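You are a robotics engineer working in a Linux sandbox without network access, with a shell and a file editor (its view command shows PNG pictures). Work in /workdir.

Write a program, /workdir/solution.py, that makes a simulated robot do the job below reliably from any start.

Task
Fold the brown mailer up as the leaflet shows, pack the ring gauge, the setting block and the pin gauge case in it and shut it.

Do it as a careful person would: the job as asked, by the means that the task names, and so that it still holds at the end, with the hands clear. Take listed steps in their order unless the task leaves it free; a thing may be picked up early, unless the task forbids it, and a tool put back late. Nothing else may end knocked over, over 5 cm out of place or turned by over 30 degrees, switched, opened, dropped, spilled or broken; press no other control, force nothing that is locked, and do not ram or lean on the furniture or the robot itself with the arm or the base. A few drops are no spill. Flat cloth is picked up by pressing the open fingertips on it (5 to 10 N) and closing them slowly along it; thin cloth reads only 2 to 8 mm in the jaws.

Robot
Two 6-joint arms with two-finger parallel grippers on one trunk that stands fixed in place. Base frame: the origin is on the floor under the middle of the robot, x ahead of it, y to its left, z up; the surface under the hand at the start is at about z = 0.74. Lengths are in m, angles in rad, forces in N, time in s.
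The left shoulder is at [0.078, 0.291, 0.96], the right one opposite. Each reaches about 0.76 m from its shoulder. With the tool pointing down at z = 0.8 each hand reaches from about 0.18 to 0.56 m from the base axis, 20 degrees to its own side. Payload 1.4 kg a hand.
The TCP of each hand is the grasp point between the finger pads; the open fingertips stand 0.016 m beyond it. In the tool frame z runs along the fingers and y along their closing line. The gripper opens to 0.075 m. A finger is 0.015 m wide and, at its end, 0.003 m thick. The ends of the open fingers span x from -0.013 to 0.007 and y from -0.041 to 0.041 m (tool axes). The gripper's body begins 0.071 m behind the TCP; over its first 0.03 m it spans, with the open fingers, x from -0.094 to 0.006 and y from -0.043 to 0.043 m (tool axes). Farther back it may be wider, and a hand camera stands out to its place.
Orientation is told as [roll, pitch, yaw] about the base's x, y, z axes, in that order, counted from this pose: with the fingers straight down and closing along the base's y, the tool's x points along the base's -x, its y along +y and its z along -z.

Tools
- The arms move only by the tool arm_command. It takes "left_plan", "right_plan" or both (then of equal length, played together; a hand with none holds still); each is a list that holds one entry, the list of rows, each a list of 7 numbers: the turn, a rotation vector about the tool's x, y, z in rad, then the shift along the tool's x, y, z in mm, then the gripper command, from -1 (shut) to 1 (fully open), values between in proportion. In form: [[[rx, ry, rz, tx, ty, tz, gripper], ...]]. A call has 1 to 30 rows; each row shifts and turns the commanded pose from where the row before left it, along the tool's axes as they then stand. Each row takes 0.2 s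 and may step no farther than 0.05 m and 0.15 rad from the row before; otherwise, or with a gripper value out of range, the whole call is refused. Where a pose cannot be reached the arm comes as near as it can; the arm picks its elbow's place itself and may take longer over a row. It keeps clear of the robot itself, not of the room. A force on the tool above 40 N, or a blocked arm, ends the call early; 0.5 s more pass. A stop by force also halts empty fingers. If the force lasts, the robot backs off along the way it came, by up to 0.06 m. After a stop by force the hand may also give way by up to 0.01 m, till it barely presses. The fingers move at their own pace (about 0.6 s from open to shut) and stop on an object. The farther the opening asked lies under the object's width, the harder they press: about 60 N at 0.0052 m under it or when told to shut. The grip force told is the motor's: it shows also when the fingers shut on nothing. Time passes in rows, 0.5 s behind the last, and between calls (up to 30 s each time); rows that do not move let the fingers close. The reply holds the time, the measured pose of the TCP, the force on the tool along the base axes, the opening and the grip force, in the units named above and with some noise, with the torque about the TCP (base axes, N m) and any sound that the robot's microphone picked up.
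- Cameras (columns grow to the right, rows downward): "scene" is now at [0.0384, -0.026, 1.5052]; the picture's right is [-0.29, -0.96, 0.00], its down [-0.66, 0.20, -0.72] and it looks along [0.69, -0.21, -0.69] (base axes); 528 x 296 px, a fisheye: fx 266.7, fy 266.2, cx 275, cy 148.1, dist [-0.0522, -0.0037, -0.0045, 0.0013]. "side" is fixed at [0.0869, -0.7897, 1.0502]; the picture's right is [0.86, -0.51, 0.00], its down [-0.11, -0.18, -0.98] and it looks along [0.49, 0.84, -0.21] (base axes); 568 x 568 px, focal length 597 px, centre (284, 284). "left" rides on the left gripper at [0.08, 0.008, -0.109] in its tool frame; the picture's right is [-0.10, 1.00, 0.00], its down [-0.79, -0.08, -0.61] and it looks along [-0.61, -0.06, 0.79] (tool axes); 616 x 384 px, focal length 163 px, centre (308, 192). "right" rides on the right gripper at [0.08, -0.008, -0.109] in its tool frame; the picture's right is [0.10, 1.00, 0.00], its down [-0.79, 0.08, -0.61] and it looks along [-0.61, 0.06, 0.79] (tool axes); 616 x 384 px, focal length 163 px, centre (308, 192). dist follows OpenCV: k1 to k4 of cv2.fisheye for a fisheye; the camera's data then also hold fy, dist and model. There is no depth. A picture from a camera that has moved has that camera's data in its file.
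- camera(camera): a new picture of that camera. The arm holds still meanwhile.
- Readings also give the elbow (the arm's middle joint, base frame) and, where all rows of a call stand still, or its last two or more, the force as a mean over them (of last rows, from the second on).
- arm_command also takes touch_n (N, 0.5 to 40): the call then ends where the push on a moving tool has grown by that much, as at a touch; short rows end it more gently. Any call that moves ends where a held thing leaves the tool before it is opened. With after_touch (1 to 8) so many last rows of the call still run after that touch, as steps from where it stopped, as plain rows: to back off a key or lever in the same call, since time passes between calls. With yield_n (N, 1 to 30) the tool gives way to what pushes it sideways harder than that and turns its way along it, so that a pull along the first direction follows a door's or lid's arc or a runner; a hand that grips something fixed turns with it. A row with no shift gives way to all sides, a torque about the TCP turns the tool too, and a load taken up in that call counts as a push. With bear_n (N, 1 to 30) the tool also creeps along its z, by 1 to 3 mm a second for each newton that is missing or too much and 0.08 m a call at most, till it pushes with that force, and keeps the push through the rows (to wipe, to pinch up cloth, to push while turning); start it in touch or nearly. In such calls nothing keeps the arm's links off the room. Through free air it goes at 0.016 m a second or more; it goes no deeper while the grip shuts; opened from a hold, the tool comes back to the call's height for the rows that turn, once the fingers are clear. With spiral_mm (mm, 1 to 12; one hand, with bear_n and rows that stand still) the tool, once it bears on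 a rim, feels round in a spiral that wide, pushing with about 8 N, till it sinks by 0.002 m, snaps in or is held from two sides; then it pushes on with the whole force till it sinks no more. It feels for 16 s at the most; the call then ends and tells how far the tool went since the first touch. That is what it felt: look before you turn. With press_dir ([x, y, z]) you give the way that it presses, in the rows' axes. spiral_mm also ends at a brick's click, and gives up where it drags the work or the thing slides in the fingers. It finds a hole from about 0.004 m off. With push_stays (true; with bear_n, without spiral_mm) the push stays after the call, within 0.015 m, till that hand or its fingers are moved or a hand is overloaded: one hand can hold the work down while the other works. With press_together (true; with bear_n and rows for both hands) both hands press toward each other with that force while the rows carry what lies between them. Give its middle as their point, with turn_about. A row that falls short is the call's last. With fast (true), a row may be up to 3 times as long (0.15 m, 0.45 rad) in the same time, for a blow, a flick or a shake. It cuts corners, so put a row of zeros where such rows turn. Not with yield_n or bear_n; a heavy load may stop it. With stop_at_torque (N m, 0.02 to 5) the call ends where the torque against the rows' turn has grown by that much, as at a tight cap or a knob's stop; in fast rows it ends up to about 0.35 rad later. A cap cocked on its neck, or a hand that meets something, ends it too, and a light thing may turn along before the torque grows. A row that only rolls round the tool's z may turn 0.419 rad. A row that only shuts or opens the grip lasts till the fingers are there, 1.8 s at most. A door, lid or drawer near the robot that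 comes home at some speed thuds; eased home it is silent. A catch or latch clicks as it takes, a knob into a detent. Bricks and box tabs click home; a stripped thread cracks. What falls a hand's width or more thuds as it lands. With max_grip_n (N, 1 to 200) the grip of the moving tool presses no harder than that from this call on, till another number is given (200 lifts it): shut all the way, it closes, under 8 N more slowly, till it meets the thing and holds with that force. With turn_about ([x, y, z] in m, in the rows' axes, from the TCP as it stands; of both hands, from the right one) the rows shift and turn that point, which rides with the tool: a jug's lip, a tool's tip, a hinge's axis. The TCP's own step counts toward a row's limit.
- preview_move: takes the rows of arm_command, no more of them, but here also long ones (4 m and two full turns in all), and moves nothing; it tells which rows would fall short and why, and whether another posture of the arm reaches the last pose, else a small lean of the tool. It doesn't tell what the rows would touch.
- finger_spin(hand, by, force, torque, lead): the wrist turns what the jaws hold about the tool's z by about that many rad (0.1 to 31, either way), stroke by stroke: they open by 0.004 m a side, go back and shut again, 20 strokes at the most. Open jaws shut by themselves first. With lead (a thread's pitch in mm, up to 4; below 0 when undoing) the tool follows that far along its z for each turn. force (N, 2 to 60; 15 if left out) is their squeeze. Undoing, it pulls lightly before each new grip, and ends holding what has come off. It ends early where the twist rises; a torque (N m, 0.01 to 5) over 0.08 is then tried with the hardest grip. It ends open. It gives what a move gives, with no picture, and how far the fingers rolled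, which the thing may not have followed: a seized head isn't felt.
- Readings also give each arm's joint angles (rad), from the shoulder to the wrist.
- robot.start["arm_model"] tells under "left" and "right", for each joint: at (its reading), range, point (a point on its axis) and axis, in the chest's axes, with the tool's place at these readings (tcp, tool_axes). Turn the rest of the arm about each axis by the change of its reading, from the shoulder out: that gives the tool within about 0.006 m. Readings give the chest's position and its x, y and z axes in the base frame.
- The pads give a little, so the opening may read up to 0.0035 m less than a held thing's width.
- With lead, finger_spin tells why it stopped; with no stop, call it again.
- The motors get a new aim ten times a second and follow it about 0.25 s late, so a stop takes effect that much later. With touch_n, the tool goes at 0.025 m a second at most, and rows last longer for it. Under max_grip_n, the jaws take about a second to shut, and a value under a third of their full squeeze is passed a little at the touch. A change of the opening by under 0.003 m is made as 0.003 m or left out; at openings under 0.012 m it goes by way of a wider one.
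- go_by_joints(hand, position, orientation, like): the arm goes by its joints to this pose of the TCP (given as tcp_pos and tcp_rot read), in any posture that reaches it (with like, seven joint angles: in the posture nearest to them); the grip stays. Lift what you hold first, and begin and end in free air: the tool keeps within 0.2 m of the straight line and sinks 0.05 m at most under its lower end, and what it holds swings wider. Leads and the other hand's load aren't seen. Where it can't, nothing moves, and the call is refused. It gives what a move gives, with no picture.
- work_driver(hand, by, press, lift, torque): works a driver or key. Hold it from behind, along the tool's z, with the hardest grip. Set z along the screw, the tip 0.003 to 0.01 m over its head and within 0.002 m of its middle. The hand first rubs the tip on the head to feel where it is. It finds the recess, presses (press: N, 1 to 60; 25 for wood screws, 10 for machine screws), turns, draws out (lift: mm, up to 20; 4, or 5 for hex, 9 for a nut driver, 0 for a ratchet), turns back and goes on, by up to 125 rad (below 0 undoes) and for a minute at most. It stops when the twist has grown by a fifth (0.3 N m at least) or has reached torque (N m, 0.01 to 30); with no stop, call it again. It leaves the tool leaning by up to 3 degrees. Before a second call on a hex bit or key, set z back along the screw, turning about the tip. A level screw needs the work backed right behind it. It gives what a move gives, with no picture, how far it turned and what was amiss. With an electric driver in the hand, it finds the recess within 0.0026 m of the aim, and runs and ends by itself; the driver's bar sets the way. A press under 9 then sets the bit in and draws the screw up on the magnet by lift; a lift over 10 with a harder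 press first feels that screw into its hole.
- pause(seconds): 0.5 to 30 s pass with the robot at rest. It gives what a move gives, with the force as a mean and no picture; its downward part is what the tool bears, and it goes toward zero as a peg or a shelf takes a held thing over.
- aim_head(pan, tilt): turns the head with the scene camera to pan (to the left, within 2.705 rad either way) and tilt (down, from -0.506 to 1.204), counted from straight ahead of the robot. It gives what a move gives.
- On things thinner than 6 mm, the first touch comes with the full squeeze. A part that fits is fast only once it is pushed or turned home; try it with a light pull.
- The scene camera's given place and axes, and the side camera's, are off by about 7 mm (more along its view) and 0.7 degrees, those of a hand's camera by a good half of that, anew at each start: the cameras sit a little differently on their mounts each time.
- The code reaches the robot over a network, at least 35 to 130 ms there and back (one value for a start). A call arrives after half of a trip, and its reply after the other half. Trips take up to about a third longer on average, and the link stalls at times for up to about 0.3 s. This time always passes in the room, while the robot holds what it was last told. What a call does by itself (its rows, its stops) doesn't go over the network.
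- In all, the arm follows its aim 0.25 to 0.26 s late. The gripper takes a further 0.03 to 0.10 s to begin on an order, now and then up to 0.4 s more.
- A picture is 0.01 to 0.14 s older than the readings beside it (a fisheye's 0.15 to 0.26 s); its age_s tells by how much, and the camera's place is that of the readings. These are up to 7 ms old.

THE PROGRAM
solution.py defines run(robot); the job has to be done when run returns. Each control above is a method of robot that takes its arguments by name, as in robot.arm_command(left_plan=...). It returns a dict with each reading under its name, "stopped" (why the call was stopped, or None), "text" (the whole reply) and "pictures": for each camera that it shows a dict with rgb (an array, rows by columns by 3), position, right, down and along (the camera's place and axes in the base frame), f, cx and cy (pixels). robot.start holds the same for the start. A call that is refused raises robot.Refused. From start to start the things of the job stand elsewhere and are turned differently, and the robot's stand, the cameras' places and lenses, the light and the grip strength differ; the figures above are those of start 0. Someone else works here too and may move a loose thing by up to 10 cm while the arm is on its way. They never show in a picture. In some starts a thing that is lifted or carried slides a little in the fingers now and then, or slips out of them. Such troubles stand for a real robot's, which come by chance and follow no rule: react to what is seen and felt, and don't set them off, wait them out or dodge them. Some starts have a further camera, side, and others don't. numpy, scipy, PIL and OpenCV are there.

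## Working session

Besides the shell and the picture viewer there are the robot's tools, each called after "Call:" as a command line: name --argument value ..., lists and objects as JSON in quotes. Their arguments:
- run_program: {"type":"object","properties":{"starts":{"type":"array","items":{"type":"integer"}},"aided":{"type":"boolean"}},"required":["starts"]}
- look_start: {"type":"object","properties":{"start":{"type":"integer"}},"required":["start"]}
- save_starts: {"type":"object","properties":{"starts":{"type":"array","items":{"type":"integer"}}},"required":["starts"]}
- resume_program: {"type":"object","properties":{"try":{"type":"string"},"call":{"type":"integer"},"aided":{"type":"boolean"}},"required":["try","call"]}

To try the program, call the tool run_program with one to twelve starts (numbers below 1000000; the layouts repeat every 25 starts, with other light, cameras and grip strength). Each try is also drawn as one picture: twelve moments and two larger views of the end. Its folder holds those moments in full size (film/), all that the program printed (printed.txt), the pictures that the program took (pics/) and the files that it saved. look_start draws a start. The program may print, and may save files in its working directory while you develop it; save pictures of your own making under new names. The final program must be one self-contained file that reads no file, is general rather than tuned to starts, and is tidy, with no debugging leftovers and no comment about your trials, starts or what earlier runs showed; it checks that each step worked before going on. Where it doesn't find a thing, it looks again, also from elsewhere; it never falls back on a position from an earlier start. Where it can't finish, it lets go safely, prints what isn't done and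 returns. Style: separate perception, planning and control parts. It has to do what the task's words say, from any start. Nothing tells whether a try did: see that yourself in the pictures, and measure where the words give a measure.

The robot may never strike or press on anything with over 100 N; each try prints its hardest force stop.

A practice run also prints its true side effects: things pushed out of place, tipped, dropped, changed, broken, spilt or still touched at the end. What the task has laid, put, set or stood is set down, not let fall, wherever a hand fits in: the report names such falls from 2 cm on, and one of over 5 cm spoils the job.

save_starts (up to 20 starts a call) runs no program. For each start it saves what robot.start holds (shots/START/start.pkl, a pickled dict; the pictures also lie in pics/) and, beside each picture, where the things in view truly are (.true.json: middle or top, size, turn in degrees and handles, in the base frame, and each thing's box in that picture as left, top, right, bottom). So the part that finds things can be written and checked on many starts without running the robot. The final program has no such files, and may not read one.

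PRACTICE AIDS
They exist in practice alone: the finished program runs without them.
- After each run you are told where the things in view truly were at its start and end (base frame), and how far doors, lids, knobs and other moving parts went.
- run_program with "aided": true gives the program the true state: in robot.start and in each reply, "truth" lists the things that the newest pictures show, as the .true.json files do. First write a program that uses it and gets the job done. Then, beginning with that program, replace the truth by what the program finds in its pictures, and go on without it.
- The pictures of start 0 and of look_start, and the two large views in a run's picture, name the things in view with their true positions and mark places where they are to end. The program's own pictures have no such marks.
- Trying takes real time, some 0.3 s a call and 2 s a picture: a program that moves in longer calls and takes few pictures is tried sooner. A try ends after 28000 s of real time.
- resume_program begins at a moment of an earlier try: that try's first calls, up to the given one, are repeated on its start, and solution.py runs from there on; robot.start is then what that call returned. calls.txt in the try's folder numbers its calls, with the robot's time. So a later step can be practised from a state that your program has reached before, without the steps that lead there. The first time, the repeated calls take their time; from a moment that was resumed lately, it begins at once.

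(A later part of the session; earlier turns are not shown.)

```bash
cd /workdir; python3 -c "
import pickle, json, glob
from PIL import Image
names={}
for i in range(25):
  for f in glob.glob(f'shots/{i}/pics/*.true.json'):
    for t in json.load(open(f))['things']:
        names.setdefault(i,{})[t['name']]=t
for i in range(25):
    s=pickle.load(open(f'shots/{i}/start.pkl','rb'))
    print(i, list(s['pictures']), s['chest position'], s['head pan, tilt'], s['arm_model']['left']['point'][0], [ (n[:4],names[i][n]['centre'][:2],names[i][n]['yaw']) for n in ['brown mailer','ring gauge','setting block','pin gauge case'] if n in names[i]], names[i]['brown mailer']['size'], names[i]['brown mailer']['centre'][2])
for i in range(25):
  for n in names[i]:
    if 'lid' in n or 'flap' in n or 'right back' in n: print(i,names[i][n])
W=Image.new('RGB',(528*3,296*4))
for i in range(12):
    W.paste(Image.open(f'shots/{i}/pics/000_scene.png'),(528*(i%3),296*(i//3)))
W.save('/tmp/a.png')
"
```

```text
0 ['scene', 'right', 'left', 'side'] [0.0001, -0.0001, 0.96] [-0.298, 0.763] [0.06, 0.3, -0.0409] [('brow', [0.406, -0.03], -68.0), ('ring', [0.526, 0.323], -11.0), ('sett', [0.338, 0.319], -43.0), ('pin ', [0.623, -0.304], 59.0)] [0.206, 0.123, 0.003] 0.741
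1 ['scene', 'right', 'left', 'side'] [0.0, -0.0001, 0.9598] [0.496, 1.122] [0.06, 0.3, -0.0409] [('brow', [0.306, 0.0], -108.0), ('ring', [0.392, 0.327], -48.0), ('sett', [0.501, 0.241], -22.0), ('pin ', [0.315, -0.308], 179.0)] [0.206, 0.123, 0.003] 0.741
2 ['scene', 'right', 'left', 'side'] [-0.0, 0.0001, 0.9601] [-0.216, 1.141] [0.06, 0.3, -0.0409] [('brow', [0.389, 0.031], -88.0), ('ring', [0.727, 0.368], -105.0), ('sett', [0.535, 0.274], 149.0), ('pin ', [0.511, -0.377], -105.0)] [0.206, 0.123, 0.003] 0.741
3 ['scene', 'right', 'left', 'side'] [-0.0001, 0.0001, 0.96] [0.143, 0.948] [0.06, 0.3, -0.0409] [('brow', [0.349, -0.005], -98.0), ('ring', [0.485, 0.338], -25.0), ('sett', [0.506, 0.159], 115.0), ('pin ', [0.476, -0.406], 40.0)] [0.206, 0.123, 0.003] 0.741
4 ['scene', 'right', 'left', 'side'] [-0.0, 0.0, 0.9599] [0.384, 1.201] [0.06, 0.3, -0.0409] [('brow', [0.376, -0.002], -82.0), ('ring', [0.26, 0.26], -92.0), ('sett', [0.438, 0.394], 144.0), ('pin ', [0.447, -0.426], -156.0)] [0.206, 0.123, 0.003] 0.741
5 ['scene', 'right', 'left', 'side'] [0.0, -0.0001, 0.9598] [-0.747, 1.201] [0.06, 0.3, -0.0409] [('brow', [0.328, -0.159], -73.0), ('ring', [0.256, 0.138], -80.0), ('sett', [0.552, 0.188], -123.0), ('pin ', [0.271, -0.491], 21.0)] [0.206, 0.123, 0.003] 0.741
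6 ['scene', 'right', 'left', 'side'] [-0.0002, -0.0, 0.9601] [0.086, 0.939] [0.06, 0.3, -0.0409] [('brow', [0.417, 0.023], -103.0), ('ring', [0.493, 0.34], 89.0), ('sett', [0.592, 0.166], -156.0), ('pin ', [0.382, -0.516], 33.0)] [0.206, 0.123, 0.003] 0.741
7 ['scene', 'right', 'left', 'side'] [0.0002, 0.0, 0.96] [-0.309, 1.201] [0.06, 0.3, -0.0409] [('brow', [0.375, -0.025], -79.0), ('ring', [0.448, 0.342], -44.0), ('sett', [0.659, 0.227], 126.0), ('pin ', [0.626, -0.335], -178.0)] [0.206, 0.123, 0.003] 0.741
8 ['scene', 'right', 'left', 'side'] [-0.0001, 0.0, 0.96] [-0.079, 0.908] [0.06, 0.3, -0.0409] [('brow', [0.291, 0.031], -111.0), ('ring', [0.487, 0.234], -138.0), ('sett', [0.495, 0.388], 28.0), ('pin ', [0.47, -0.29], 159.0)] [0.206, 0.123, 0.003] 0.741
9 ['scene', 'right', 'left', 'side'] [-0.0001, 0.0001, 0.9602] [0.543, 1.201] [0.06, 0.3, -0.0409] [('brow', [0.318, 0.057], -96.0), ('ring', [0.341, 0.346], -25.0), ('sett', [0.521, 0.23], -82.0), ('pin ', [0.502, -0.295], 153.0)] [0.206, 0.123, 0.003] 0.741
10 ['scene', 'right', 'left', 'side'] [0.0001, -0.0, 0.96] [-0.293, 0.902] [0.06, 0.3, -0.0409] [('brow', [0.293, 0.013], -104.0), ('ring', [0.48, 0.149], -7.0), ('sett', [0.461, 0.264], -179.0), ('pin ', [0.285, -0.409], 144.0)] [0.206, 0.123, 0.003] 0.741
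11 ['scene', 'right', 'left', 'side'] [-0.0001, -0.0001, 0.96] [0.157, 0.836] [0.06, 0.3, -0.0409] [('brow', [0.269, -0.123], -81.0), ('ring', [0.284, 0.201], 103.0), ('sett', [0.534, 0.247], 56.0), ('pin ', [0.467, -0.393], 156.0)] [0.206, 0.123, 0.003] 0.741
12 ['scene', 'right', 'left', 'side'] [0.0001, 0.0001, 0.9601] [-0.335, 1.201] [0.06, 0.3, -0.0409] [('brow', [0.433, 0.038], -91.0), ('ring', [0.609, 0.238], 157.0), ('sett', [0.329, 0.373], 63.0), ('pin ', [0.402, -0.363], -133.0)] [0.206, 0.123, 0.003] 0.741
13 ['scene', 'right', 'left', 'side'] [0.0002, -0.0001, 0.96] [-0.616, 1.201] [0.06, 0.3, -0.0409] [('brow', [0.347, -0.122], -59.0), ('ring', [0.39, 0.222], 10.0), ('sett', [0.577, 0.155], -33.0), ('pin ', [0.522, -0.357], 54.0)] [0.206, 0.123, 0.003] 0.741
14 ['scene', 'right', 'left', 'side'] [-0.0, 0.0001, 0.9602] [0.476, 0.977] [0.06, 0.3, -0.0409] [('brow', [0.433, 0.025], -96.0), ('ring', [0.622, 0.319], 59.0), ('sett', [0.663, 0.247], -171.0), ('pin ', [0.735, -0.171], 7.0)] [0.206, 0.123, 0.003] 0.741
15 ['scene', 'right', 'left', 'side'] [-0.0, -0.0, 0.9599] [-0.408, 1.201] [0.06, 0.3, -0.0409] [('brow', [0.351, -0.077], -97.0), ('ring', [0.504, 0.277], -145.0), ('sett', [0.526, 0.12], 124.0), ('pin ', [0.555, -0.375], 104.0)] [0.206, 0.123, 0.003] 0.741
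16 ['scene', 'right', 'left', 'side'] [0.0, 0.0001, 0.96] [-0.305, 1.201] [0.06, 0.3, -0.0409] [('brow', [0.319, -0.098], -83.0), ('ring', [0.524, 0.288], 7.0), ('sett', [0.594, 0.107], 158.0), ('pin ', [0.521, -0.351], -48.0)] [0.206, 0.123, 0.003] 0.741
17 ['scene', 'right', 'left', 'side'] [-0.0, -0.0001, 0.9601] [-0.604, 1.201] [0.06, 0.3, -0.0409] [('brow', [0.283, -0.013], -114.0), ('ring', [0.468, 0.212], 99.0), ('sett', [0.477, 0.145], 6.0), ('pin ', [0.487, -0.472], 177.0)] [0.206, 0.123, 0.003] 0.741
18 ['scene', 'right', 'left', 'side'] [-0.0, 0.0, 0.9601] [-0.463, 1.107] [0.06, 0.3, -0.0409] [('brow', [0.253, 0.026], -96.0), ('ring', [0.449, 0.208], -2.0), ('sett', [0.383, 0.268], 110.0), ('pin ', [0.441, -0.376], 38.0)] [0.206, 0.123, 0.003] 0.741
19 ['scene', 'right', 'left', 'side'] [0.0, -0.0, 0.9599] [-0.126, 0.785] [0.06, 0.3, -0.0409] [('brow', [0.288, -0.125], -94.0), ('ring', [0.483, 0.092], 23.0), ('sett', [0.433, 0.211], 20.0), ('pin ', [0.445, -0.594], -13.0)] [0.206, 0.123, 0.003] 0.741
20 ['scene', 'right', 'left', 'side'] [0.0002, 0.0001, 0.9601] [0.002, 1.201] [0.06, 0.3, -0.0409] [('brow', [0.426, -0.046], -91.0), ('ring', [0.549, 0.441], -99.0), ('sett', [0.466, 0.324], -71.0), ('pin ', [0.5, -0.381], 76.0)] [0.206, 0.123, 0.003] 0.741
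21 ['scene', 'right', 'left', 'side'] [0.0, 0.0, 0.9599] [0.215, 0.902] [0.06, 0.3, -0.0409] [('brow', [0.297, 0.047], -94.0), ('ring', [0.275, 0.379], 48.0), ('sett', [0.522, 0.422], 168.0), ('pin ', [0.458, -0.261], -111.0)] [0.206, 0.123, 0.003] 0.741
22 ['scene', 'right', 'left', 'side'] [-0.0001, 0.0, 0.9598] [0.037, 1.201] [0.06, 0.3, -0.0409] [('brow', [0.369, 0.027], -87.0), ('ring', [0.666, 0.331], 120.0), ('sett', [0.262, 0.249], 6.0), ('pin ', [0.513, -0.418], -114.0)] [0.206, 0.123, 0.003] 0.741
23 ['scene', 'right', 'left', 'side'] [-0.0, -0.0001, 0.9597] [-0.283, 0.963] [0.06, 0.3, -0.0409] [('brow', [0.363, -0.086], -64.0), ('ring', [0.329, 0.267], -50.0), ('sett', [0.493, 0.252], -77.0), ('pin ', [0.323, -0.384], -92.0)] [0.206, 0.123, 0.003] 0.741
24 ['scene', 'right', 'left', 'side'] [-0.0001, 0.0, 0.96] [-0.379, 0.833] [0.06, 0.3, -0.0409] [('brow', [0.438, -0.043], -122.0), ('ring', [0.644, 0.222], 23.0), ('sett', [0.509, 0.366], -125.0), ('pin ', [0.51, -0.505], 159.0)] [0.206, 0.123, 0.003] 0.741
1 {'name': 'brown mailer right back ear', 'centre': [0.357, -0.151, 0.741], 'handles': [[0.347, -0.171, 0.741]], 'moves': 'turns', 'axis': [-0.95, 0.31, 0.0], 'pivot': [0.368, -0.125, 0.741], 'now': 0.0, 'shut_open': [90.0, 0.0], 'box': [141, 123, 177, 155]}
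1 {'name': 'brown mailer right lid wing', 'centre': [0.453, -0.174, 0.741], 'handles': [[0.455, -0.205, 0.741]], 'moves': 'turns', 'axis': [-0.95, 0.31, 0.0], 'pivot': [0.46, -0.147, 0.741], 'now': 0.0, 'shut_open': [90.0, 0.0], 'box': [161, 157, 192, 190]}
2 {'name': 'brown mailer right back ear', 'centre': [0.491, -0.093, 0.741], 'handles': [[0.487, -0.115, 0.741]], 'moves': 'turns', 'axis': [-1.0, -0.03, 0.0], 'pivot': [0.492, -0.066, 0.741], 'now': 0.0, 'shut_open': [90.0, 0.0], 'box': [121, 215, 152, 230]}
3 {'name': 'brown mailer right back ear', 'centre': [0.426, -0.145, 0.741], 'handles': [[0.419, -0.166, 0.741]], 'moves': 'turns', 'axis': [-0.99, 0.14, 0.0], 'pivot': [0.432, -0.118, 0.741], 'now': 0.0, 'shut_open': [90.0, 0.0], 'box': [180, 176, 211, 198]}
4 {'name': 'brown mailer right back ear', 'centre': [0.49, -0.114, 0.741], 'handles': [[0.489, -0.137, 0.741]], 'moves': 'turns', 'axis': [-0.99, -0.14, 0.0], 'pivot': [0.488, -0.087, 0.741], 'now': 0.0, 'shut_open': [90.0, 0.0], 'box': [191, 182, 222, 202]}
5 {'name': 'brown mailer right back ear', 'centre': [0.457, -0.254, 0.741], 'handles': [[0.459, -0.276, 0.741]], 'moves': 'turns', 'axis': [-0.96, -0.28, 0.0], 'pivot': [0.451, -0.227, 0.741], 'now': 0.0, 'shut_open': [90.0, 0.0], 'box': [205, 192, 235, 211]}
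6 {'name': 'brown mailer right back ear', 'centre': [0.482, -0.124, 0.742], 'handles': [[0.473, -0.144, 0.742]], 'moves': 'turns', 'axis': [-0.97, 0.23, 0.0], 'pivot': [0.49, -0.097, 0.742], 'now': 0.0, 'shut_open': [90.0, 0.0], 'box': [100, 198, 132, 216]}
6 {'name': 'brown mailer right lid wing', 'centre': [0.579, -0.138, 0.741], 'handles': [[0.584, -0.169, 0.741]], 'moves': 'turns', 'axis': [-0.97, 0.23, 0.0], 'pivot': [0.583, -0.111, 0.741], 'now': 0.0, 'shut_open': [90.0, 0.0], 'box': [122, 217, 150, 238]}
6 {'name': 'brown mailer lid', 'centre': [0.606, -0.022, 0.741], 'moves': 'turns', 'axis': [-0.23, -0.97, 0.0], 'pivot': [0.548, -0.008, 0.742], 'now': -0.0, 'shut_open': [90.0, 0.0], 'box': [136, 217, 202, 244]}
7 {'name': 'brown mailer left lid wing', 'centre': [0.543, 0.13, 0.741], 'handles': [[0.549, 0.16, 0.741]], 'moves': 'turns', 'axis': [0.98, 0.19, 0.0], 'pivot': [0.547, 0.103, 0.741], 'now': 0.0, 'shut_open': [90.0, 0.0], 'box': [293, 190, 323, 218]}
8 {'name': 'brown mailer right back ear', 'centre': [0.336, -0.123, 0.741], 'handles': [[0.324, -0.142, 0.741]], 'moves': 'turns', 'axis': [-0.93, 0.36, 0.0], 'pivot': [0.348, -0.098, 0.741], 'now': 0.0, 'shut_open': [90.0, 0.0], 'box': [117, 114, 163, 155]}
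9 {'name': 'brown mailer right back ear', 'centre': [0.401, -0.08, 0.741], 'handles': [[0.395, -0.101, 0.741]], 'moves': 'turns', 'axis': [-0.99, 0.1, 0.0], 'pivot': [0.406, -0.052, 0.741], 'now': 0.0, 'shut_open': [90.0, 0.0], 'box': [144, 158, 186, 185]}
10 {'name': 'brown mailer right back ear', 'centre': [0.357, -0.133, 0.741], 'handles': [[0.348, -0.154, 0.741]], 'moves': 'turns', 'axis': [-0.97, 0.23, 0.0], 'pivot': [0.366, -0.107, 0.741], 'now': 0.0, 'shut_open': [90.0, 0.0], 'box': [59, 157, 99, 183]}
10 {'name': 'brown mailer right lid wing', 'centre': [0.454, -0.148, 0.741], 'handles': [[0.459, -0.179, 0.741]], 'moves': 'turns', 'axis': [-0.97, 0.23, 0.0], 'pivot': [0.459, -0.121, 0.741], 'now': 0.0, 'shut_open': [90.0, 0.0], 'box': [88, 184, 122, 213]}
10 {'name': 'brown mailer lid', 'centre': [0.482, -0.032, 0.741], 'moves': 'turns', 'axis': [-0.23, -0.97, 0.0], 'pivot': [0.424, -0.018, 0.741], 'now': -0.0, 'shut_open': [90.0, 0.0], 'box': [103, 184, 186, 221]}
11 {'name': 'brown mailer right back ear', 'centre': [0.386, -0.233, 0.741], 'handles': [[0.385, -0.255, 0.741]], 'moves': 'turns', 'axis': [-0.99, -0.16, 0.0], 'pivot': [0.383, -0.206, 0.741], 'now': 0.0, 'shut_open': [90.0, 0.0], 'box': [147, 136, 191, 167]}
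11 {'name': 'brown mailer left lid wing', 'centre': [0.442, 0.026, 0.741], 'handles': [[0.449, 0.057, 0.741]], 'moves': 'turns', 'axis': [0.99, 0.16, 0.0], 'pivot': [0.445, -0.001, 0.741], 'now': 0.0, 'shut_open': [90.0, 0.0], 'box': [273, 151, 312, 192]}
11 {'name': 'brown mailer right lid wing', 'centre': [0.481, -0.209, 0.741], 'handles': [[0.497, -0.236, 0.741]], 'moves': 'turns', 'axis': [-0.99, -0.16, 0.0], 'pivot': [0.475, -0.182, 0.741], 'now': 0.0, 'shut_open': [90.0, 0.0], 'box': [185, 167, 221, 203]}
11 {'name': 'brown mailer lid', 'centre': [0.461, -0.091, 0.741], 'moves': 'turns', 'axis': [0.16, -0.99, 0.0], 'pivot': [0.402, -0.101, 0.741], 'now': -0.0, 'shut_open': [90.0, 0.0], 'box': [195, 151, 289, 205]}
12 {'name': 'brown mailer right back ear', 'centre': [0.526, -0.092, 0.741], 'handles': [[0.522, -0.113, 0.741]], 'moves': 'turns', 'axis': [-1.0, 0.02, 0.0], 'pivot': [0.529, -0.064, 0.741], 'now': 0.0, 'shut_open': [90.0, 0.0], 'box': [159, 188, 196, 210]}
13 {'name': 'brown mailer left lid wing', 'centre': [0.453, 0.08, 0.741], 'handles': [[0.448, 0.111, 0.741]], 'moves': 'turns', 'axis': [0.86, 0.51, 0.0], 'pivot': [0.465, 0.055, 0.741], 'now': 0.0, 'shut_open': [90.0, 0.0], 'box': [293, 173, 329, 201]}
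14 {'name': 'brown mailer right back ear', 'centre': [0.515, -0.113, 0.741], 'handles': [[0.509, -0.134, 0.741]], 'moves': 'turns', 'axis': [-0.99, 0.11, 0.0], 'pivot': [0.52, -0.085, 0.741], 'now': 0.0, 'shut_open': [90.0, 0.0], 'box': [214, 183, 238, 201]}
15 {'name': 'brown mailer right back ear', 'centre': [0.431, -0.216, 0.741], 'handles': [[0.424, -0.237, 0.741]], 'moves': 'turns', 'axis': [-0.99, 0.13, 0.0], 'pivot': [0.436, -0.189, 0.741], 'now': 0.0, 'shut_open': [90.0, 0.0], 'box': [117, 164, 160, 191]}
16 {'name': 'brown mailer right back ear', 'centre': [0.431, -0.213, 0.741], 'handles': [[0.429, -0.235, 0.741]], 'moves': 'turns', 'axis': [-0.99, -0.12, 0.0], 'pivot': [0.429, -0.185, 0.741], 'now': 0.0, 'shut_open': [90.0, 0.0], 'box': [195, 177, 228, 199]}
17 {'name': 'brown mailer right back ear', 'centre': [0.318, -0.169, 0.741], 'handles': [[0.306, -0.188, 0.741]], 'moves': 'turns', 'axis': [-0.91, 0.41, 0.0], 'pivot': [0.332, -0.145, 0.741], 'now': 0.0, 'shut_open': [90.0, 0.0], 'box': [37, 144, 82, 173]}
17 {'name': 'brown mailer right lid wing', 'centre': [0.411, -0.202, 0.741], 'handles': [[0.41, -0.233, 0.741]], 'moves': 'turns', 'axis': [-0.91, 0.41, 0.0], 'pivot': [0.421, -0.176, 0.741], 'now': 0.0, 'shut_open': [90.0, 0.0], 'box': [69, 174, 105, 203]}
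17 {'name': 'brown mailer lid', 'centre': [0.46, -0.093, 0.741], 'moves': 'turns', 'axis': [-0.41, -0.91, 0.0], 'pivot': [0.405, -0.068, 0.741], 'now': -0.0, 'shut_open': [90.0, 0.0], 'box': [86, 174, 173, 217]}
17 {'name': 'brown mailer tuck flap', 'centre': [0.545, -0.131, 0.741], 'handles': [[0.567, -0.141, 0.741]], 'moves': 'turns', 'axis': [-0.41, -0.91, 0.0], 'pivot': [0.514, -0.117, 0.741], 'now': -0.0, 'shut_open': [90.0, 0.0], 'box': [109, 205, 174, 227]}
18 {'name': 'brown mailer right back ear', 'centre': [0.336, -0.111, 0.741], 'handles': [[0.33, -0.132, 0.741]], 'moves': 'turns', 'axis': [-0.99, 0.1, 0.0], 'pivot': [0.341, -0.084, 0.741], 'now': 0.0, 'shut_open': [90.0, 0.0], 'box': [108, 97, 162, 140]}
18 {'name': 'brown mailer left lid wing', 'centre': [0.459, 0.124, 0.741], 'handles': [[0.474, 0.152, 0.741]], 'moves': 'turns', 'axis': [0.99, -0.1, 0.0], 'pivot': [0.455, 0.097, 0.741], 'now': 0.0, 'shut_open': [90.0, 0.0], 'box': [265, 147, 296, 191]}
18 {'name': 'brown mailer right lid wing', 'centre': [0.434, -0.113, 0.741], 'handles': [[0.443, -0.143, 0.741]], 'moves': 'turns', 'axis': [-0.99, 0.1, 0.0], 'pivot': [0.435, -0.086, 0.741], 'now': 0.0, 'shut_open': [90.0, 0.0], 'box': [146, 142, 188, 189]}
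19 {'name': 'brown mailer right back ear', 'centre': [0.376, -0.258, 0.741], 'handles': [[0.371, -0.28, 0.741]], 'moves': 'turns', 'axis': [-1.0, 0.06, 0.0], 'pivot': [0.38, -0.231, 0.741], 'now': 0.0, 'shut_open': [90.0, 0.0], 'box': [163, 173, 200, 197]}
20 {'name': 'brown mailer right back ear', 'centre': [0.521, -0.176, 0.741], 'handles': [[0.517, -0.197, 0.741]], 'moves': 'turns', 'axis': [-1.0, 0.02, 0.0], 'pivot': [0.523, -0.148, 0.741], 'now': 0.0, 'shut_open': [90.0, 0.0], 'box': [131, 227, 158, 240]}
21 {'name': 'brown mailer right back ear', 'centre': [0.383, -0.088, 0.741], 'handles': [[0.378, -0.11, 0.741]], 'moves': 'turns', 'axis': [-1.0, 0.08, 0.0], 'pivot': [0.387, -0.061, 0.741], 'now': 0.0, 'shut_open': [90.0, 0.0], 'box': [156, 151, 193, 176]}
23 {'name': 'brown mailer right back ear', 'centre': [0.506, -0.158, 0.741], 'handles': [[0.512, -0.179, 0.741]], 'moves': 'turns', 'axis': [-0.9, -0.44, 0.0], 'pivot': [0.496, -0.132, 0.741], 'now': 0.0, 'shut_open': [90.0, 0.0], 'box': [116, 194, 146, 211]}
24 {'name': 'brown mailer right back ear', 'centre': [0.452, -0.203, 0.741], 'handles': [[0.438, -0.219, 0.741]], 'moves': 'turns', 'axis': [-0.85, 0.53, 0.0], 'pivot': [0.469, -0.18, 0.741], 'now': 0.0, 'shut_open': [90.0, 0.0], 'box': [46, 199, 81, 222]}
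24 {'name': 'brown mailer right lid wing', 'centre': [0.54, -0.248, 0.741], 'handles': [[0.535, -0.278, 0.741]], 'moves': 'turns', 'axis': [-0.85, 0.53, 0.0], 'pivot': [0.553, -0.224, 0.741], 'now': 0.0, 'shut_open': [90.0, 0.0], 'box': [62, 222, 93, 244]}
24 {'name': 'brown mailer lid', 'centre': [0.603, -0.146, 0.741], 'moves': 'turns', 'axis': [-0.53, -0.85, 0.0], 'pivot': [0.552, -0.115, 0.741], 'now': -0.0, 'shut_open': [90.0, 0.0], 'box': [85, 223, 158, 260]}
```

View /tmp/a.png

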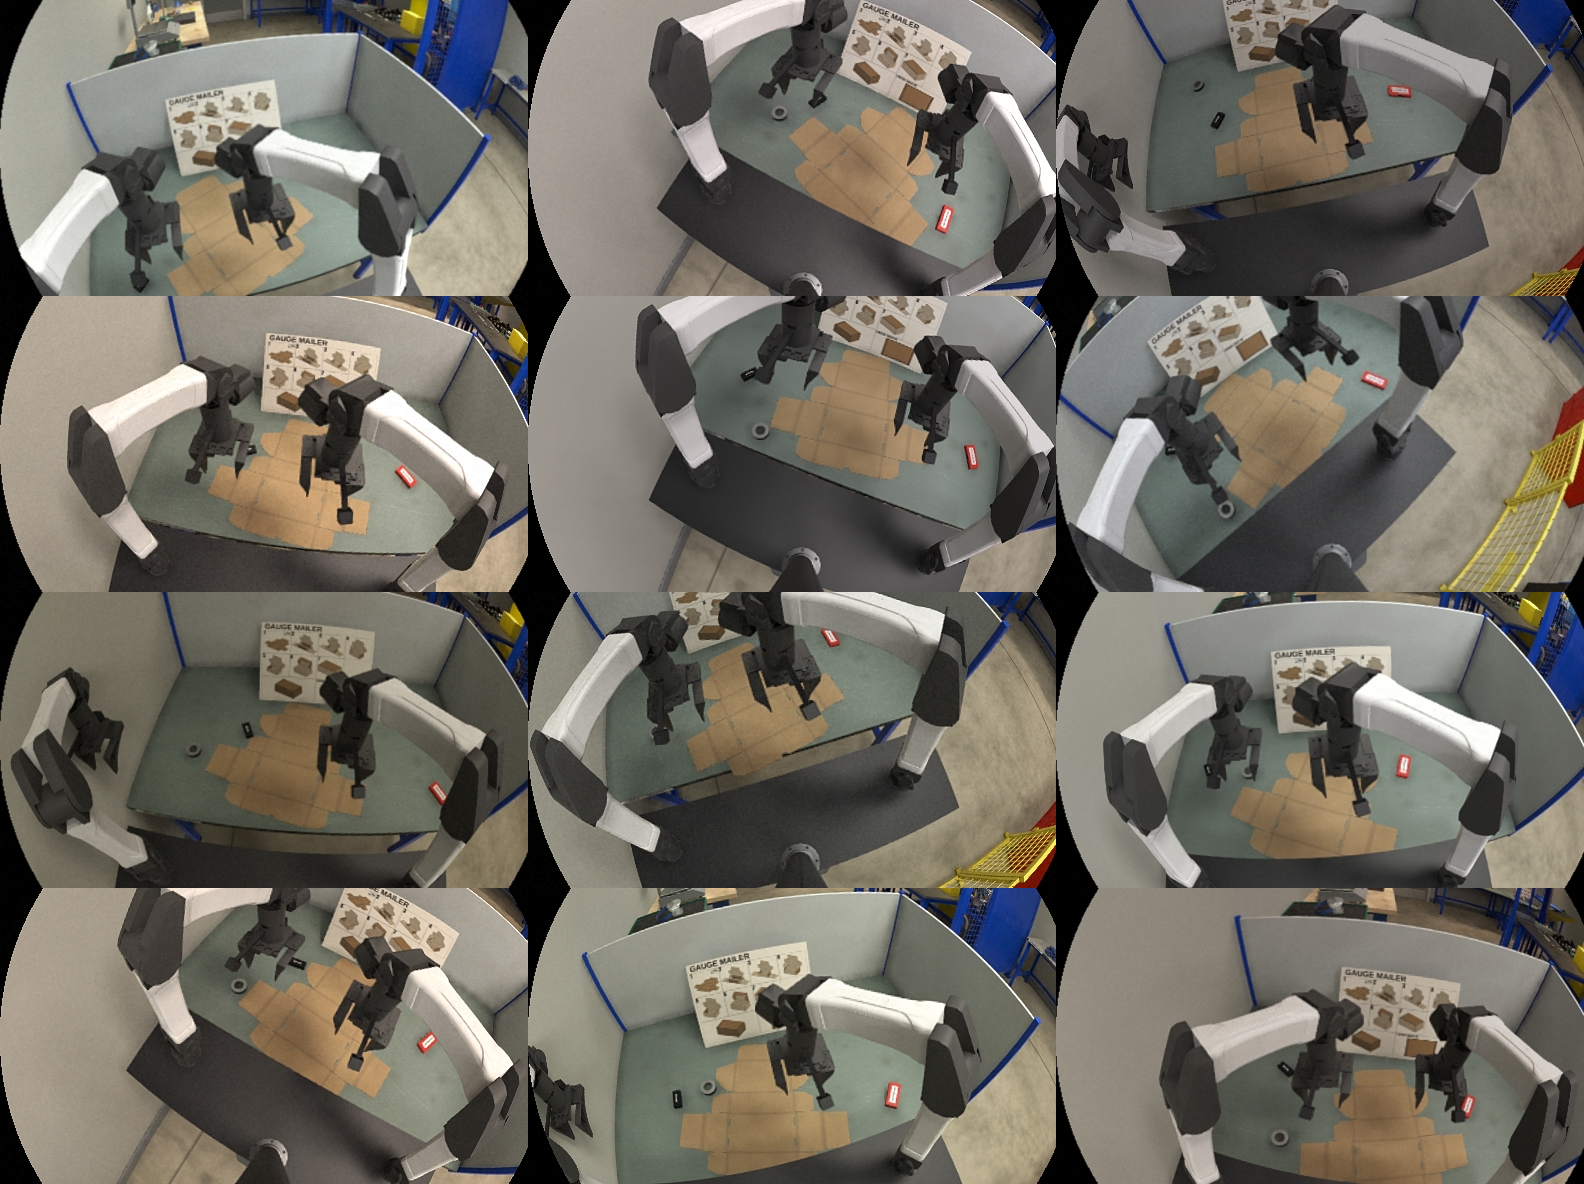

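```bash
cd /workdir; python3 -c "
import pickle, json, glob
import numpy as np
from PIL import Image
W=Image.new('RGB',(568*3,568*2))
for k,i in enumerate([1,2,5,11,17,18]):
    W.paste(Image.open(f'shots/{i}/pics/000_side.png'),(568*(k%3),568*(k//3)))
W.save('/tmp/a.png')
names={}
for i in range(25):
  for f in glob.glob(f'shots/{i}/pics/*.true.json'):
    for t in json.load(open(f))['things']:
        names.setdefault(i,{})[t['name']]=t
acc={}
for i in range(25):
    N=names[i]
    c=np.array(N['brown mailer']['centre'])
    u=np.array(N['brown mailer left inner wall']['centre'])-np.array(N['brown mailer right inner wall']['centre']) if 'brown mailer left inner wall' in N and 'brown mailer right inner wall' in N else None
    if u is None: continue
    u[2]=0; u/=np.linalg.norm(u)
    x=np.array([u[1],-u[0],0])
    R=np.array([x,u,[0,0,1]])
    for n,t in N.items():
        if 'mailer' not in n: continue
        for k in ['centre','pivot','top']:
            if k in t: acc.setdefault((n,k),[]).append(R@(np.array(t[k])-c))
        if 'handles' in t: acc.setdefault((n,'h'),[]).append(R@(np.array(t['handles'][0])-c))
        if 'axis' in t: acc.setdefault((n,'axis'),[]).append(R@(np.array(t['axis']))/1000)
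for k in sorted(acc): print(k,len(acc[k]),np.round(np.mean(acc[k],0)*1000,1), np.round(np.std(acc[k],0)*1000,1))
"
```

```text
('brown mailer', 'centre') 16 [0. 0. 0.] [0. 0. 0.]
('brown mailer back wall', 'axis') 9 [-0. -1.  0.] [0. 0. 0.]
('brown mailer back wall', 'centre') 9 [98.2  0.   0. ] [0.5 0.3 0. ]
('brown mailer back wall', 'pivot') 9 [61.4  0.1  0. ] [0.5 0.4 0. ]
('brown mailer front wall', 'axis') 13 [0. 1. 0.] [0. 0. 0.]
('brown mailer front wall', 'centre') 13 [-97.9   0.    0. ] [0.4 0.5 0. ]
('brown mailer front wall', 'pivot') 13 [-61.6  -0.    0. ] [0.4 0.5 0. ]
('brown mailer inside', 'top') 16 [3.9 0.  2. ] [0.3 0.4 0. ]
('brown mailer left back ear', 'axis') 10 [ 1. -0.  0.] [0. 0. 0.]
('brown mailer left back ear', 'centre') 10 [ 96.6 127.7   0. ] [0.4 0.5 0. ]
('brown mailer left back ear', 'h') 10 [ 92.6 149.5   0. ] [0.3 0.4 0. ]
('brown mailer left back ear', 'pivot') 10 [98.7 99.9  0. ] [0.5 0.3 0. ]
('brown mailer left front ear', 'axis') 14 [ 1. -0.  0.] [0. 0. 0.]
('brown mailer left front ear', 'centre') 14 [-96.8 127.7   0. ] [0.4 0.4 0. ]
('brown mailer left front ear', 'h') 14 [-93.  149.4   0. ] [0.5 0.3 0. ]
('brown mailer left front ear', 'pivot') 14 [-98.9  99.9   0. ] [0.5 0.4 0. ]
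('brown mailer left inner wall', 'axis') 16 [ 1. -0.  0.] [0. 0. 0.]
('brown mailer left inner wall', 'centre') 16 [ -0. 219.   0.] [0.4 0.4 0. ]
('brown mailer left inner wall', 'h') 16 [-1.000e-01  2.473e+02  0.000e+00] [0.5 0.2 0. ]
('brown mailer left inner wall', 'pivot') 16 [  0.  183.1   0. ] [0.5 0.4 0. ]
('brown mailer left lid wing', 'axis') 1 [1. 0. 0.] [0. 0. 0.]
('brown mailer left lid wing', 'centre') 1 [194.6 119.1   0. ] [0. 0. 0.]
('brown mailer left lid wing', 'h') 1 [206.6 148.5   0. ] [0. 0. 0.]
('brown mailer left lid wing', 'pivot') 1 [193.4  91.8   0. ] [0. 0. 0.]
('brown mailer left outer wall', 'axis') 15 [ 1. -0.  0.] [0. 0. 0.]
('brown mailer left outer wall', 'centre') 15 [1.000e-01 1.399e+02 0.000e+00] [0.4 0.3 0. ]
('brown mailer left outer wall', 'pivot') 15 [-1.000e-01  1.034e+02  0.000e+00] [0.5 0.5 0. ]
('brown mailer left wall top', 'axis') 15 [ 1. -0.  0.] [0. 0. 0.]
('brown mailer left wall top', 'centre') 15 [ -0. 180.   0.] [0.2 0.4 0. ]
('brown mailer left wall top', 'pivot') 15 [ -0.  176.3   0. ] [0.5 0.3 0. ]
('brown mailer right back ear', 'axis') 14 [-1.  0.  0.] [0. 0. 0.]
('brown mailer right back ear', 'centre') 14 [  96.6 -127.7    0. ] [0.6 0.4 0. ]
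('brown mailer right back ear', 'h') 14 [  92.7 -149.5    0. ] [0.4 0.3 0. ]
('brown mailer right back ear', 'pivot') 14 [  98.6 -100.     0. ] [0.4 0.4 0. ]
('brown mailer right front ear', 'axis') 14 [-1.  0.  0.] [0. 0. 0.]
('brown mailer right front ear', 'centre') 14 [ -96.7 -127.4    0. ] [0.5 0.4 0. ]
('brown mailer right front ear', 'h') 14 [-9.300e+01 -1.494e+02  1.000e-01] [0.4 0.5 0.3]
('brown mailer right front ear', 'pivot') 14 [-98.8 -99.9   0. ] [0.4 0.6 0. ]
('brown mailer right inner wall', 'axis') 16 [-1.  0.  0.] [0. 0. 0.]
('brown mailer right inner wall', 'centre') 16 [  -0.  -219.1    0. ] [0.4 0.4 0. ]
('brown mailer right inner wall', 'h') 16 [-2.000e-01 -2.474e+02  0.000e+00] [0.4 0.5 0. ]
('brown mailer right inner wall', 'pivot') 16 [  -0. -183.    0.] [0.6 0.3 0. ]
('brown mailer right lid wing', 'axis') 2 [-1. -0.  0.] [0. 0. 0.]
('brown mailer right lid wing', 'centre') 2 [ 194.3 -119.3    0. ] [0.3 0.  0. ]
('brown mailer right lid wing', 'h') 2 [ 206.2 -148.1    0. ] [0.5 0.  0. ]
('brown mailer right lid wing', 'pivot') 2 [192.5 -91.9   0. ] [0.2 0.4 0. ]
('brown mailer right outer wall', 'axis') 16 [-1.  0.  0.] [0. 0. 0.]
('brown mailer right outer wall', 'centre') 16 [   0.  -139.8    0. ] [0.5 0.4 0. ]
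('brown mailer right outer wall', 'pivot') 16 [-1.000e-01 -1.034e+02  0.000e+00] [0.5 0.4 0. ]
('brown mailer right wall top', 'axis') 16 [-1.  0.  0.] [0. 0. 0.]
('brown mailer right wall top', 'centre') 16 [-1.000e-01 -1.799e+02  0.000e+00] [0.4 0.5 0. ]
('brown mailer right wall top', 'pivot') 16 [-1.000e-01 -1.763e+02  0.000e+00] [0.6 0.4 0. ]
```

View /tmp/a.png

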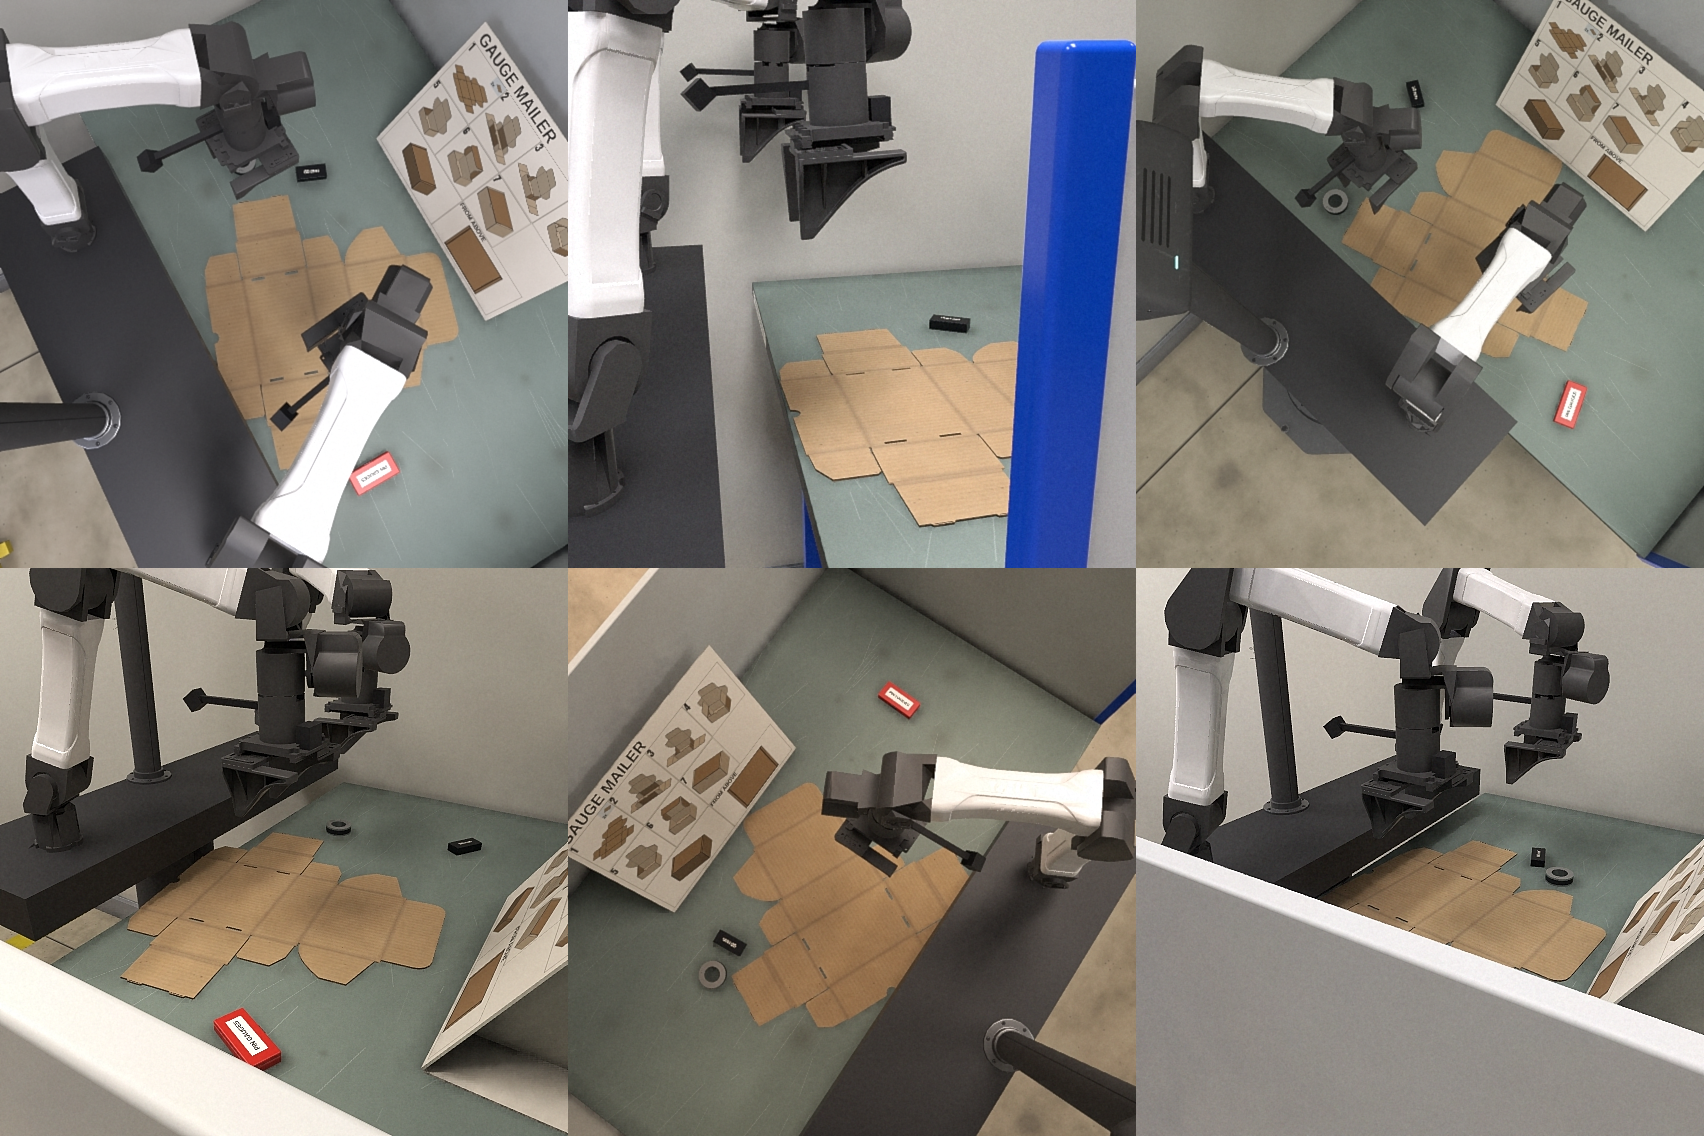

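```bash
mkdir -p /workdir/dev && cd /workdir && cat > solution.py <<'EOF'
import numpy as np, time, os, sys
from scipy.spatial.transform import Rotation as Rot
R0=np.diag([-1.,1,-1])
def rot(rpy): return Rot.from_euler('xyz',rpy).as_matrix()@R0
def rows(p,R,p2,R2,g,step=0.03,ang=0.12):
    rv=Rot.from_matrix(R.T@R2).as_rotvec()
    n=int(max(1,np.ceil(np.linalg.norm(p2-p)/step),np.ceil(np.linalg.norm(rv)/ang)))
    out=[]
    for i in range(n):
        Ri=R@Rot.from_rotvec(rv*i/n).as_matrix()
        out.append(list(rv/n)+list(Ri.T@(p2-p)/n*1000)+[g])
    return out
def run(robot):
    s=robot.start
    print(os.getcwd(), [m for m in dir(robot) if not m.startswith('_')])
    P={h:(np.array(s[h+'_tcp_pos']),rot(s[h+'_tcp_rot'])) for h in ['left','right']}
    def go(h,p,rpy,g=1):
        p=np.array(p,float);R=rot(rpy)
        t=time.time()
        r=robot.arm_command(**{h+'_plan':[rows(*P[h],p,R,g)]})
        P[h]=(p,R)
        print(h,p,rpy,'->',r[h+'_tcp_pos'],r[h+'_tcp_rot'],r[h+'_wrist_force'],r['time'],list(r['pictures']),r['stopped'],round(time.time()-t,2))
        return r
    r=go('left',[0.3,0.45,0.95],[0,0,0])
    print(r['text']); print(list(r))
    r=go('right',[0.3,-0.45,0.95],[0,0,0])
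    for i in range(3):
        r=robot.arm_command(right_plan=[[[0,0,0,0,0,0,1]]]); print(r['right_tcp_pos'],r['right_tcp_rot'],r['time'])
    r=robot.aim_head(pan=0,tilt=1.1); print(r['text'],list(r['pictures']))
    r=robot.camera(camera='scene'); print(r['text'],list(r['pictures']))
    r=go('left',[0.45,0.05,0.9],[0,0.6,0],1)
    r=robot.camera(camera='left')
    r=go('left',[0.35,0.0,0.86],[0,0.6,0],-1)
    r=robot.camera(camera='left')
    r=robot.camera(camera='side')
    r=go('left',[0.55,0.0,0.86],[0,0.0,0],1)
    r=robot.camera(camera='left')
    r=go('left',[0.62,0.05,0.90],[0,-0.3,0],1)
    r=robot.camera(camera='left')
    print(robot.preview_move(left_plan=[[[0,0,0,-300,0,0,1]]])['text'])
EOF
```

```text
(no output)
```

Call:
run_program --starts '[2]' --aided true

```text
start 2: the program ran to its end; ended at 16 s after 17 calls; force stops 0; side effects: none; picture: runs/003_start2/film.png
truly, at the start (base frame, m): brown mailer middle [0.389, 0.031, 0.741], turned -88.0 degrees; ring gauge middle [0.727, 0.368, 0.748], turned -105.0 degrees; brown mailer inside top [0.393, 0.031, 0.743], turned -88.0 degrees; setting block middle [0.535, 0.274, 0.748], turned 149.0 degrees; pin gauge case middle [0.511, -0.377, 0.748], turned -105.0 degrees; brown mailer right front ear middle [0.297, -0.1, 0.741], turned to -0.0 degrees (shut 90.0, open 0.0); brown mailer front wall middle [0.292, 0.027, 0.741], turned to 0.0 degrees (shut 90.0, open 0.0); brown mailer right outer wall middle [0.394, -0.109, 0.741], turned to -0.0 degrees (shut 90.0, open 0.0); brown mailer right wall top middle [0.396, -0.149, 0.741], turned to 0.0 degrees (shut 90.0, open 0.0); brown mailer right inner wall middle [0.397, -0.188, 0.741], turned to 0.0 degrees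 (shut 90.0, open 0.0); brown mailer right back ear middle [0.491, -0.093, 0.741], turned to 0.0 degrees (shut 90.0, open 0.0); brown mailer left front ear middle [0.288, 0.155, 0.741], turned to -0.0 degrees (shut 90.0, open 0.0); brown mailer back wall middle [0.488, 0.034, 0.741], turned to -0.0 degrees (shut 90.0, open 0.0); brown mailer left inner wall middle [0.382, 0.25, 0.741], turned to 0.0 degrees (shut 90.0, open 0.0); brown mailer left outer wall middle [0.385, 0.171, 0.741], turned to 0.0 degrees (shut 90.0, open 0.0); brown mailer left wall top middle [0.383, 0.211, 0.741], turned to 0.0 degrees (shut 90.0, open 0.0)
truly, at the end (base frame, m): brown mailer middle [0.389, 0.031, 0.741], turned -88.0 degrees; ring gauge middle [0.727, 0.368, 0.748], turned -105.0 degrees; brown mailer inside top [0.393, 0.031, 0.743], turned -88.0 degrees; setting block middle [0.535, 0.274, 0.748], turned 149.0 degrees; pin gauge case middle [0.511, -0.377, 0.748], turned -105.0 degrees; brown mailer left lid wing middle [0.58, 0.157, 0.741], turned to 0.0 degrees (shut 90.0, open 0.0); brown mailer left back ear middle [0.482, 0.162, 0.741], turned to 0.0 degrees (shut 90.0, open 0.0); brown mailer left wall top middle [0.383, 0.211, 0.741], turned to 0.0 degrees (shut 90.0, open 0.0); brown mailer left inner wall middle [0.382, 0.25, 0.741], turned to 0.0 degrees (shut 90.0, open 0.0); brown mailer left outer wall middle [0.385, 0.171, 0.741], turned to 0.0 degrees (shut 90.0, open 0.0); brown mailer lid middle [0.584, 0.038, 0.741], turned to -0.0 degrees (shut 90.0, open 0.0); brown mailer back wall middle [0.488, 0.034, 0.741], turned to -0.0 degrees (shut 90.0, open 0.0); brown mailer tuck flap middle [0.677, 0.041, 0.741], turned to -0.0 degrees (shut 90.0, open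 0.0); brown mailer left front ear middle [0.288, 0.155, 0.741], turned to -0.0 degrees (shut 90.0, open 0.0); brown mailer right inner wall middle [0.397, -0.188, 0.741], turned to 0.0 degrees (shut 90.0, open 0.0); brown mailer right wall top middle [0.396, -0.149, 0.741], turned to 0.0 degrees (shut 90.0, open 0.0)
truly, parts that move: brown mailer right front ear turns from 90 (shut) to 0 (open) degrees: -0 at the start, -0 to -0 on the way, -0 at the end; brown mailer front wall turns from 90 (shut) to 0 (open) degrees: 0 at the start, 0 to 0 on the way, 0 at the end; brown mailer right outer wall turns from 90 (shut) to 0 (open) degrees: -0 at the start, -0 to -0 on the way, -0 at the end; brown mailer right wall top turns from 90 (shut) to 0 (open) degrees: 0 at the start, 0 to 0 on the way, 0 at the end; brown mailer right inner wall turns from 90 (shut) to 0 (open) degrees: 0 at the start, 0 to 0 on the way, 0 at the end; brown mailer right back ear turns from 90 (shut) to 0 (open) degrees: 0 at the start, 0 to 0 on the way, 0 at the end; brown mailer left front ear turns from 90 (shut) to 0 (open) degrees: -0 at the start, -0 to -0 on the way, -0 at the end; brown mailer back wall turns from 90 (shut) to 0 (open) degrees: -0 at the start, -0 to -0 on the way, -0 at the end
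 -0.6]
right_ft_torque: [-0.02, -0.01, 0.02]
right_width: 0.075
right_grip_force: 0.1
right_joint angles: [0.728, 0.209, 0.0, 1.473, 1.45, 1.562, 0.723]
right_elbow: [0.116, -0.2498, 1.2179]
left joints allow a turn about the tool's z of: [1.571, -2.618]
chest position: [-0.0, 0.0001, 0.9601]
chest axes: [[1.0, 0.0, 0.0], [0.0, 1.0, 0.0], [0.0, 0.0, 1.0]]
head pan, tilt: [-0.216, 1.141]
['stopped', 'text', 'time', 'left_tcp_pos', 'left_tcp_rot', 'left_wrist_force', 'left_ft_torque', 'left_width', 'left_grip_force', 'left_joint angles', 'left_elbow', 'right_tcp_pos', 'right_tcp_rot', 'right_wrist_force', 'right_ft_torque', 'right_width', 'right_grip_force', 'right_joint angles', 'right_elbow', "left joints allow a turn about the tool's z of", 'chest position', 'chest axes', 'head pan, tilt', 'truth', 'pictures']
right [ 0.3  -0.45  0.95] [0, 0, 0] -> [0.2948, -0.447, 0.9505] [0.002, 0.009, -0.004] [-2.5, 1.9, -0.9] 4.4 [] None 2.64
[0.2948, -0.4471, 0.9505] [0.002, 0.009, -0.004] 5.2
[0.2949, -0.4472, 0.9504] [0.002, 0.009, -0.004] 6.0
[0.2949, -0.4472, 0.9505] [0.002, 0.009, -0.004] 6.8
time: 8.0
left_tcp_pos: [0.2984, 0.452, 0.9546]
left_tcp_rot: [0.009, -0.005, -0.002]
left_wrist_force: [0.3, 0.0, 1.0]
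left_ft_torque: [-0.01, 0.03, -0.04]
left_width: 0.075
left_grip_force: 0.1
left_joint angles: [-0.49, 0.182, 0.0, 1.728, 1.223, 1.576, -0.492]
left_elbow: [0.1192, 0.332, 1.2201]
right_tcp_pos: [0.295, -0.4472, 0.9505]
right_tcp_rot: [0.002, 0.009, -0.004]
right_wrist_force: [-2.9, 1.7, -1.5]
right_ft_torque: [-0.01, 0.02, 0.0]
right_width: 0.075
right_grip_force: 0.0
right_joint angles: [-0.485, 0.18, 0.0, 1.749, 1.223, 1.574, -0.48]
right_elbow: [0.119, -0.3311, 1.22]
chest position: [-0.0, 0.0001, 0.9601]
chest axes: [[1.0, 0.0, 0.0], [0.0, 1.0, 0.0], [0.0, 0.0, 1.0]]
head pan, tilt: [0.0, 1.1] []
taken ['scene']
left [0.45 0.05 0.9 ] [0, 0.6, 0] -> [0.378, 0.2429, 0.9237] [0.004, 0.292, -0.002] [-4.1, 1.5, -1.9] 10.3 [] None 1.84
left [0.35 0.   0.86] [0, 0.6, 0] -> [0.294, 0.1929, 0.8544] [0.007, 0.323, 0.002] [3.9, -1.8, 0.1] 11.7 [] None 0.84
left [0.55 0.   0.86] [0, 0.0, 0] -> [0.4788, 0.1882, 0.9145] [-0.014, -0.279, 0.007] [-6.2, 1.3, -1.4] 13.9 [] None 1.93
left [0.62 0.05 0.9 ] [0, -0.3, 0] -> [0.5377, 0.2367, 0.9638] [-0.003, -0.56, 0.001] [0.4, -0.5, -0.5] 15.4 [] None 1.35
left hand would fall short: row 1 (row 1: the arm can't take that pose from this posture; short by 0.22 m and 0.0 rad; no clear posture reaches the last pose from here)
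```

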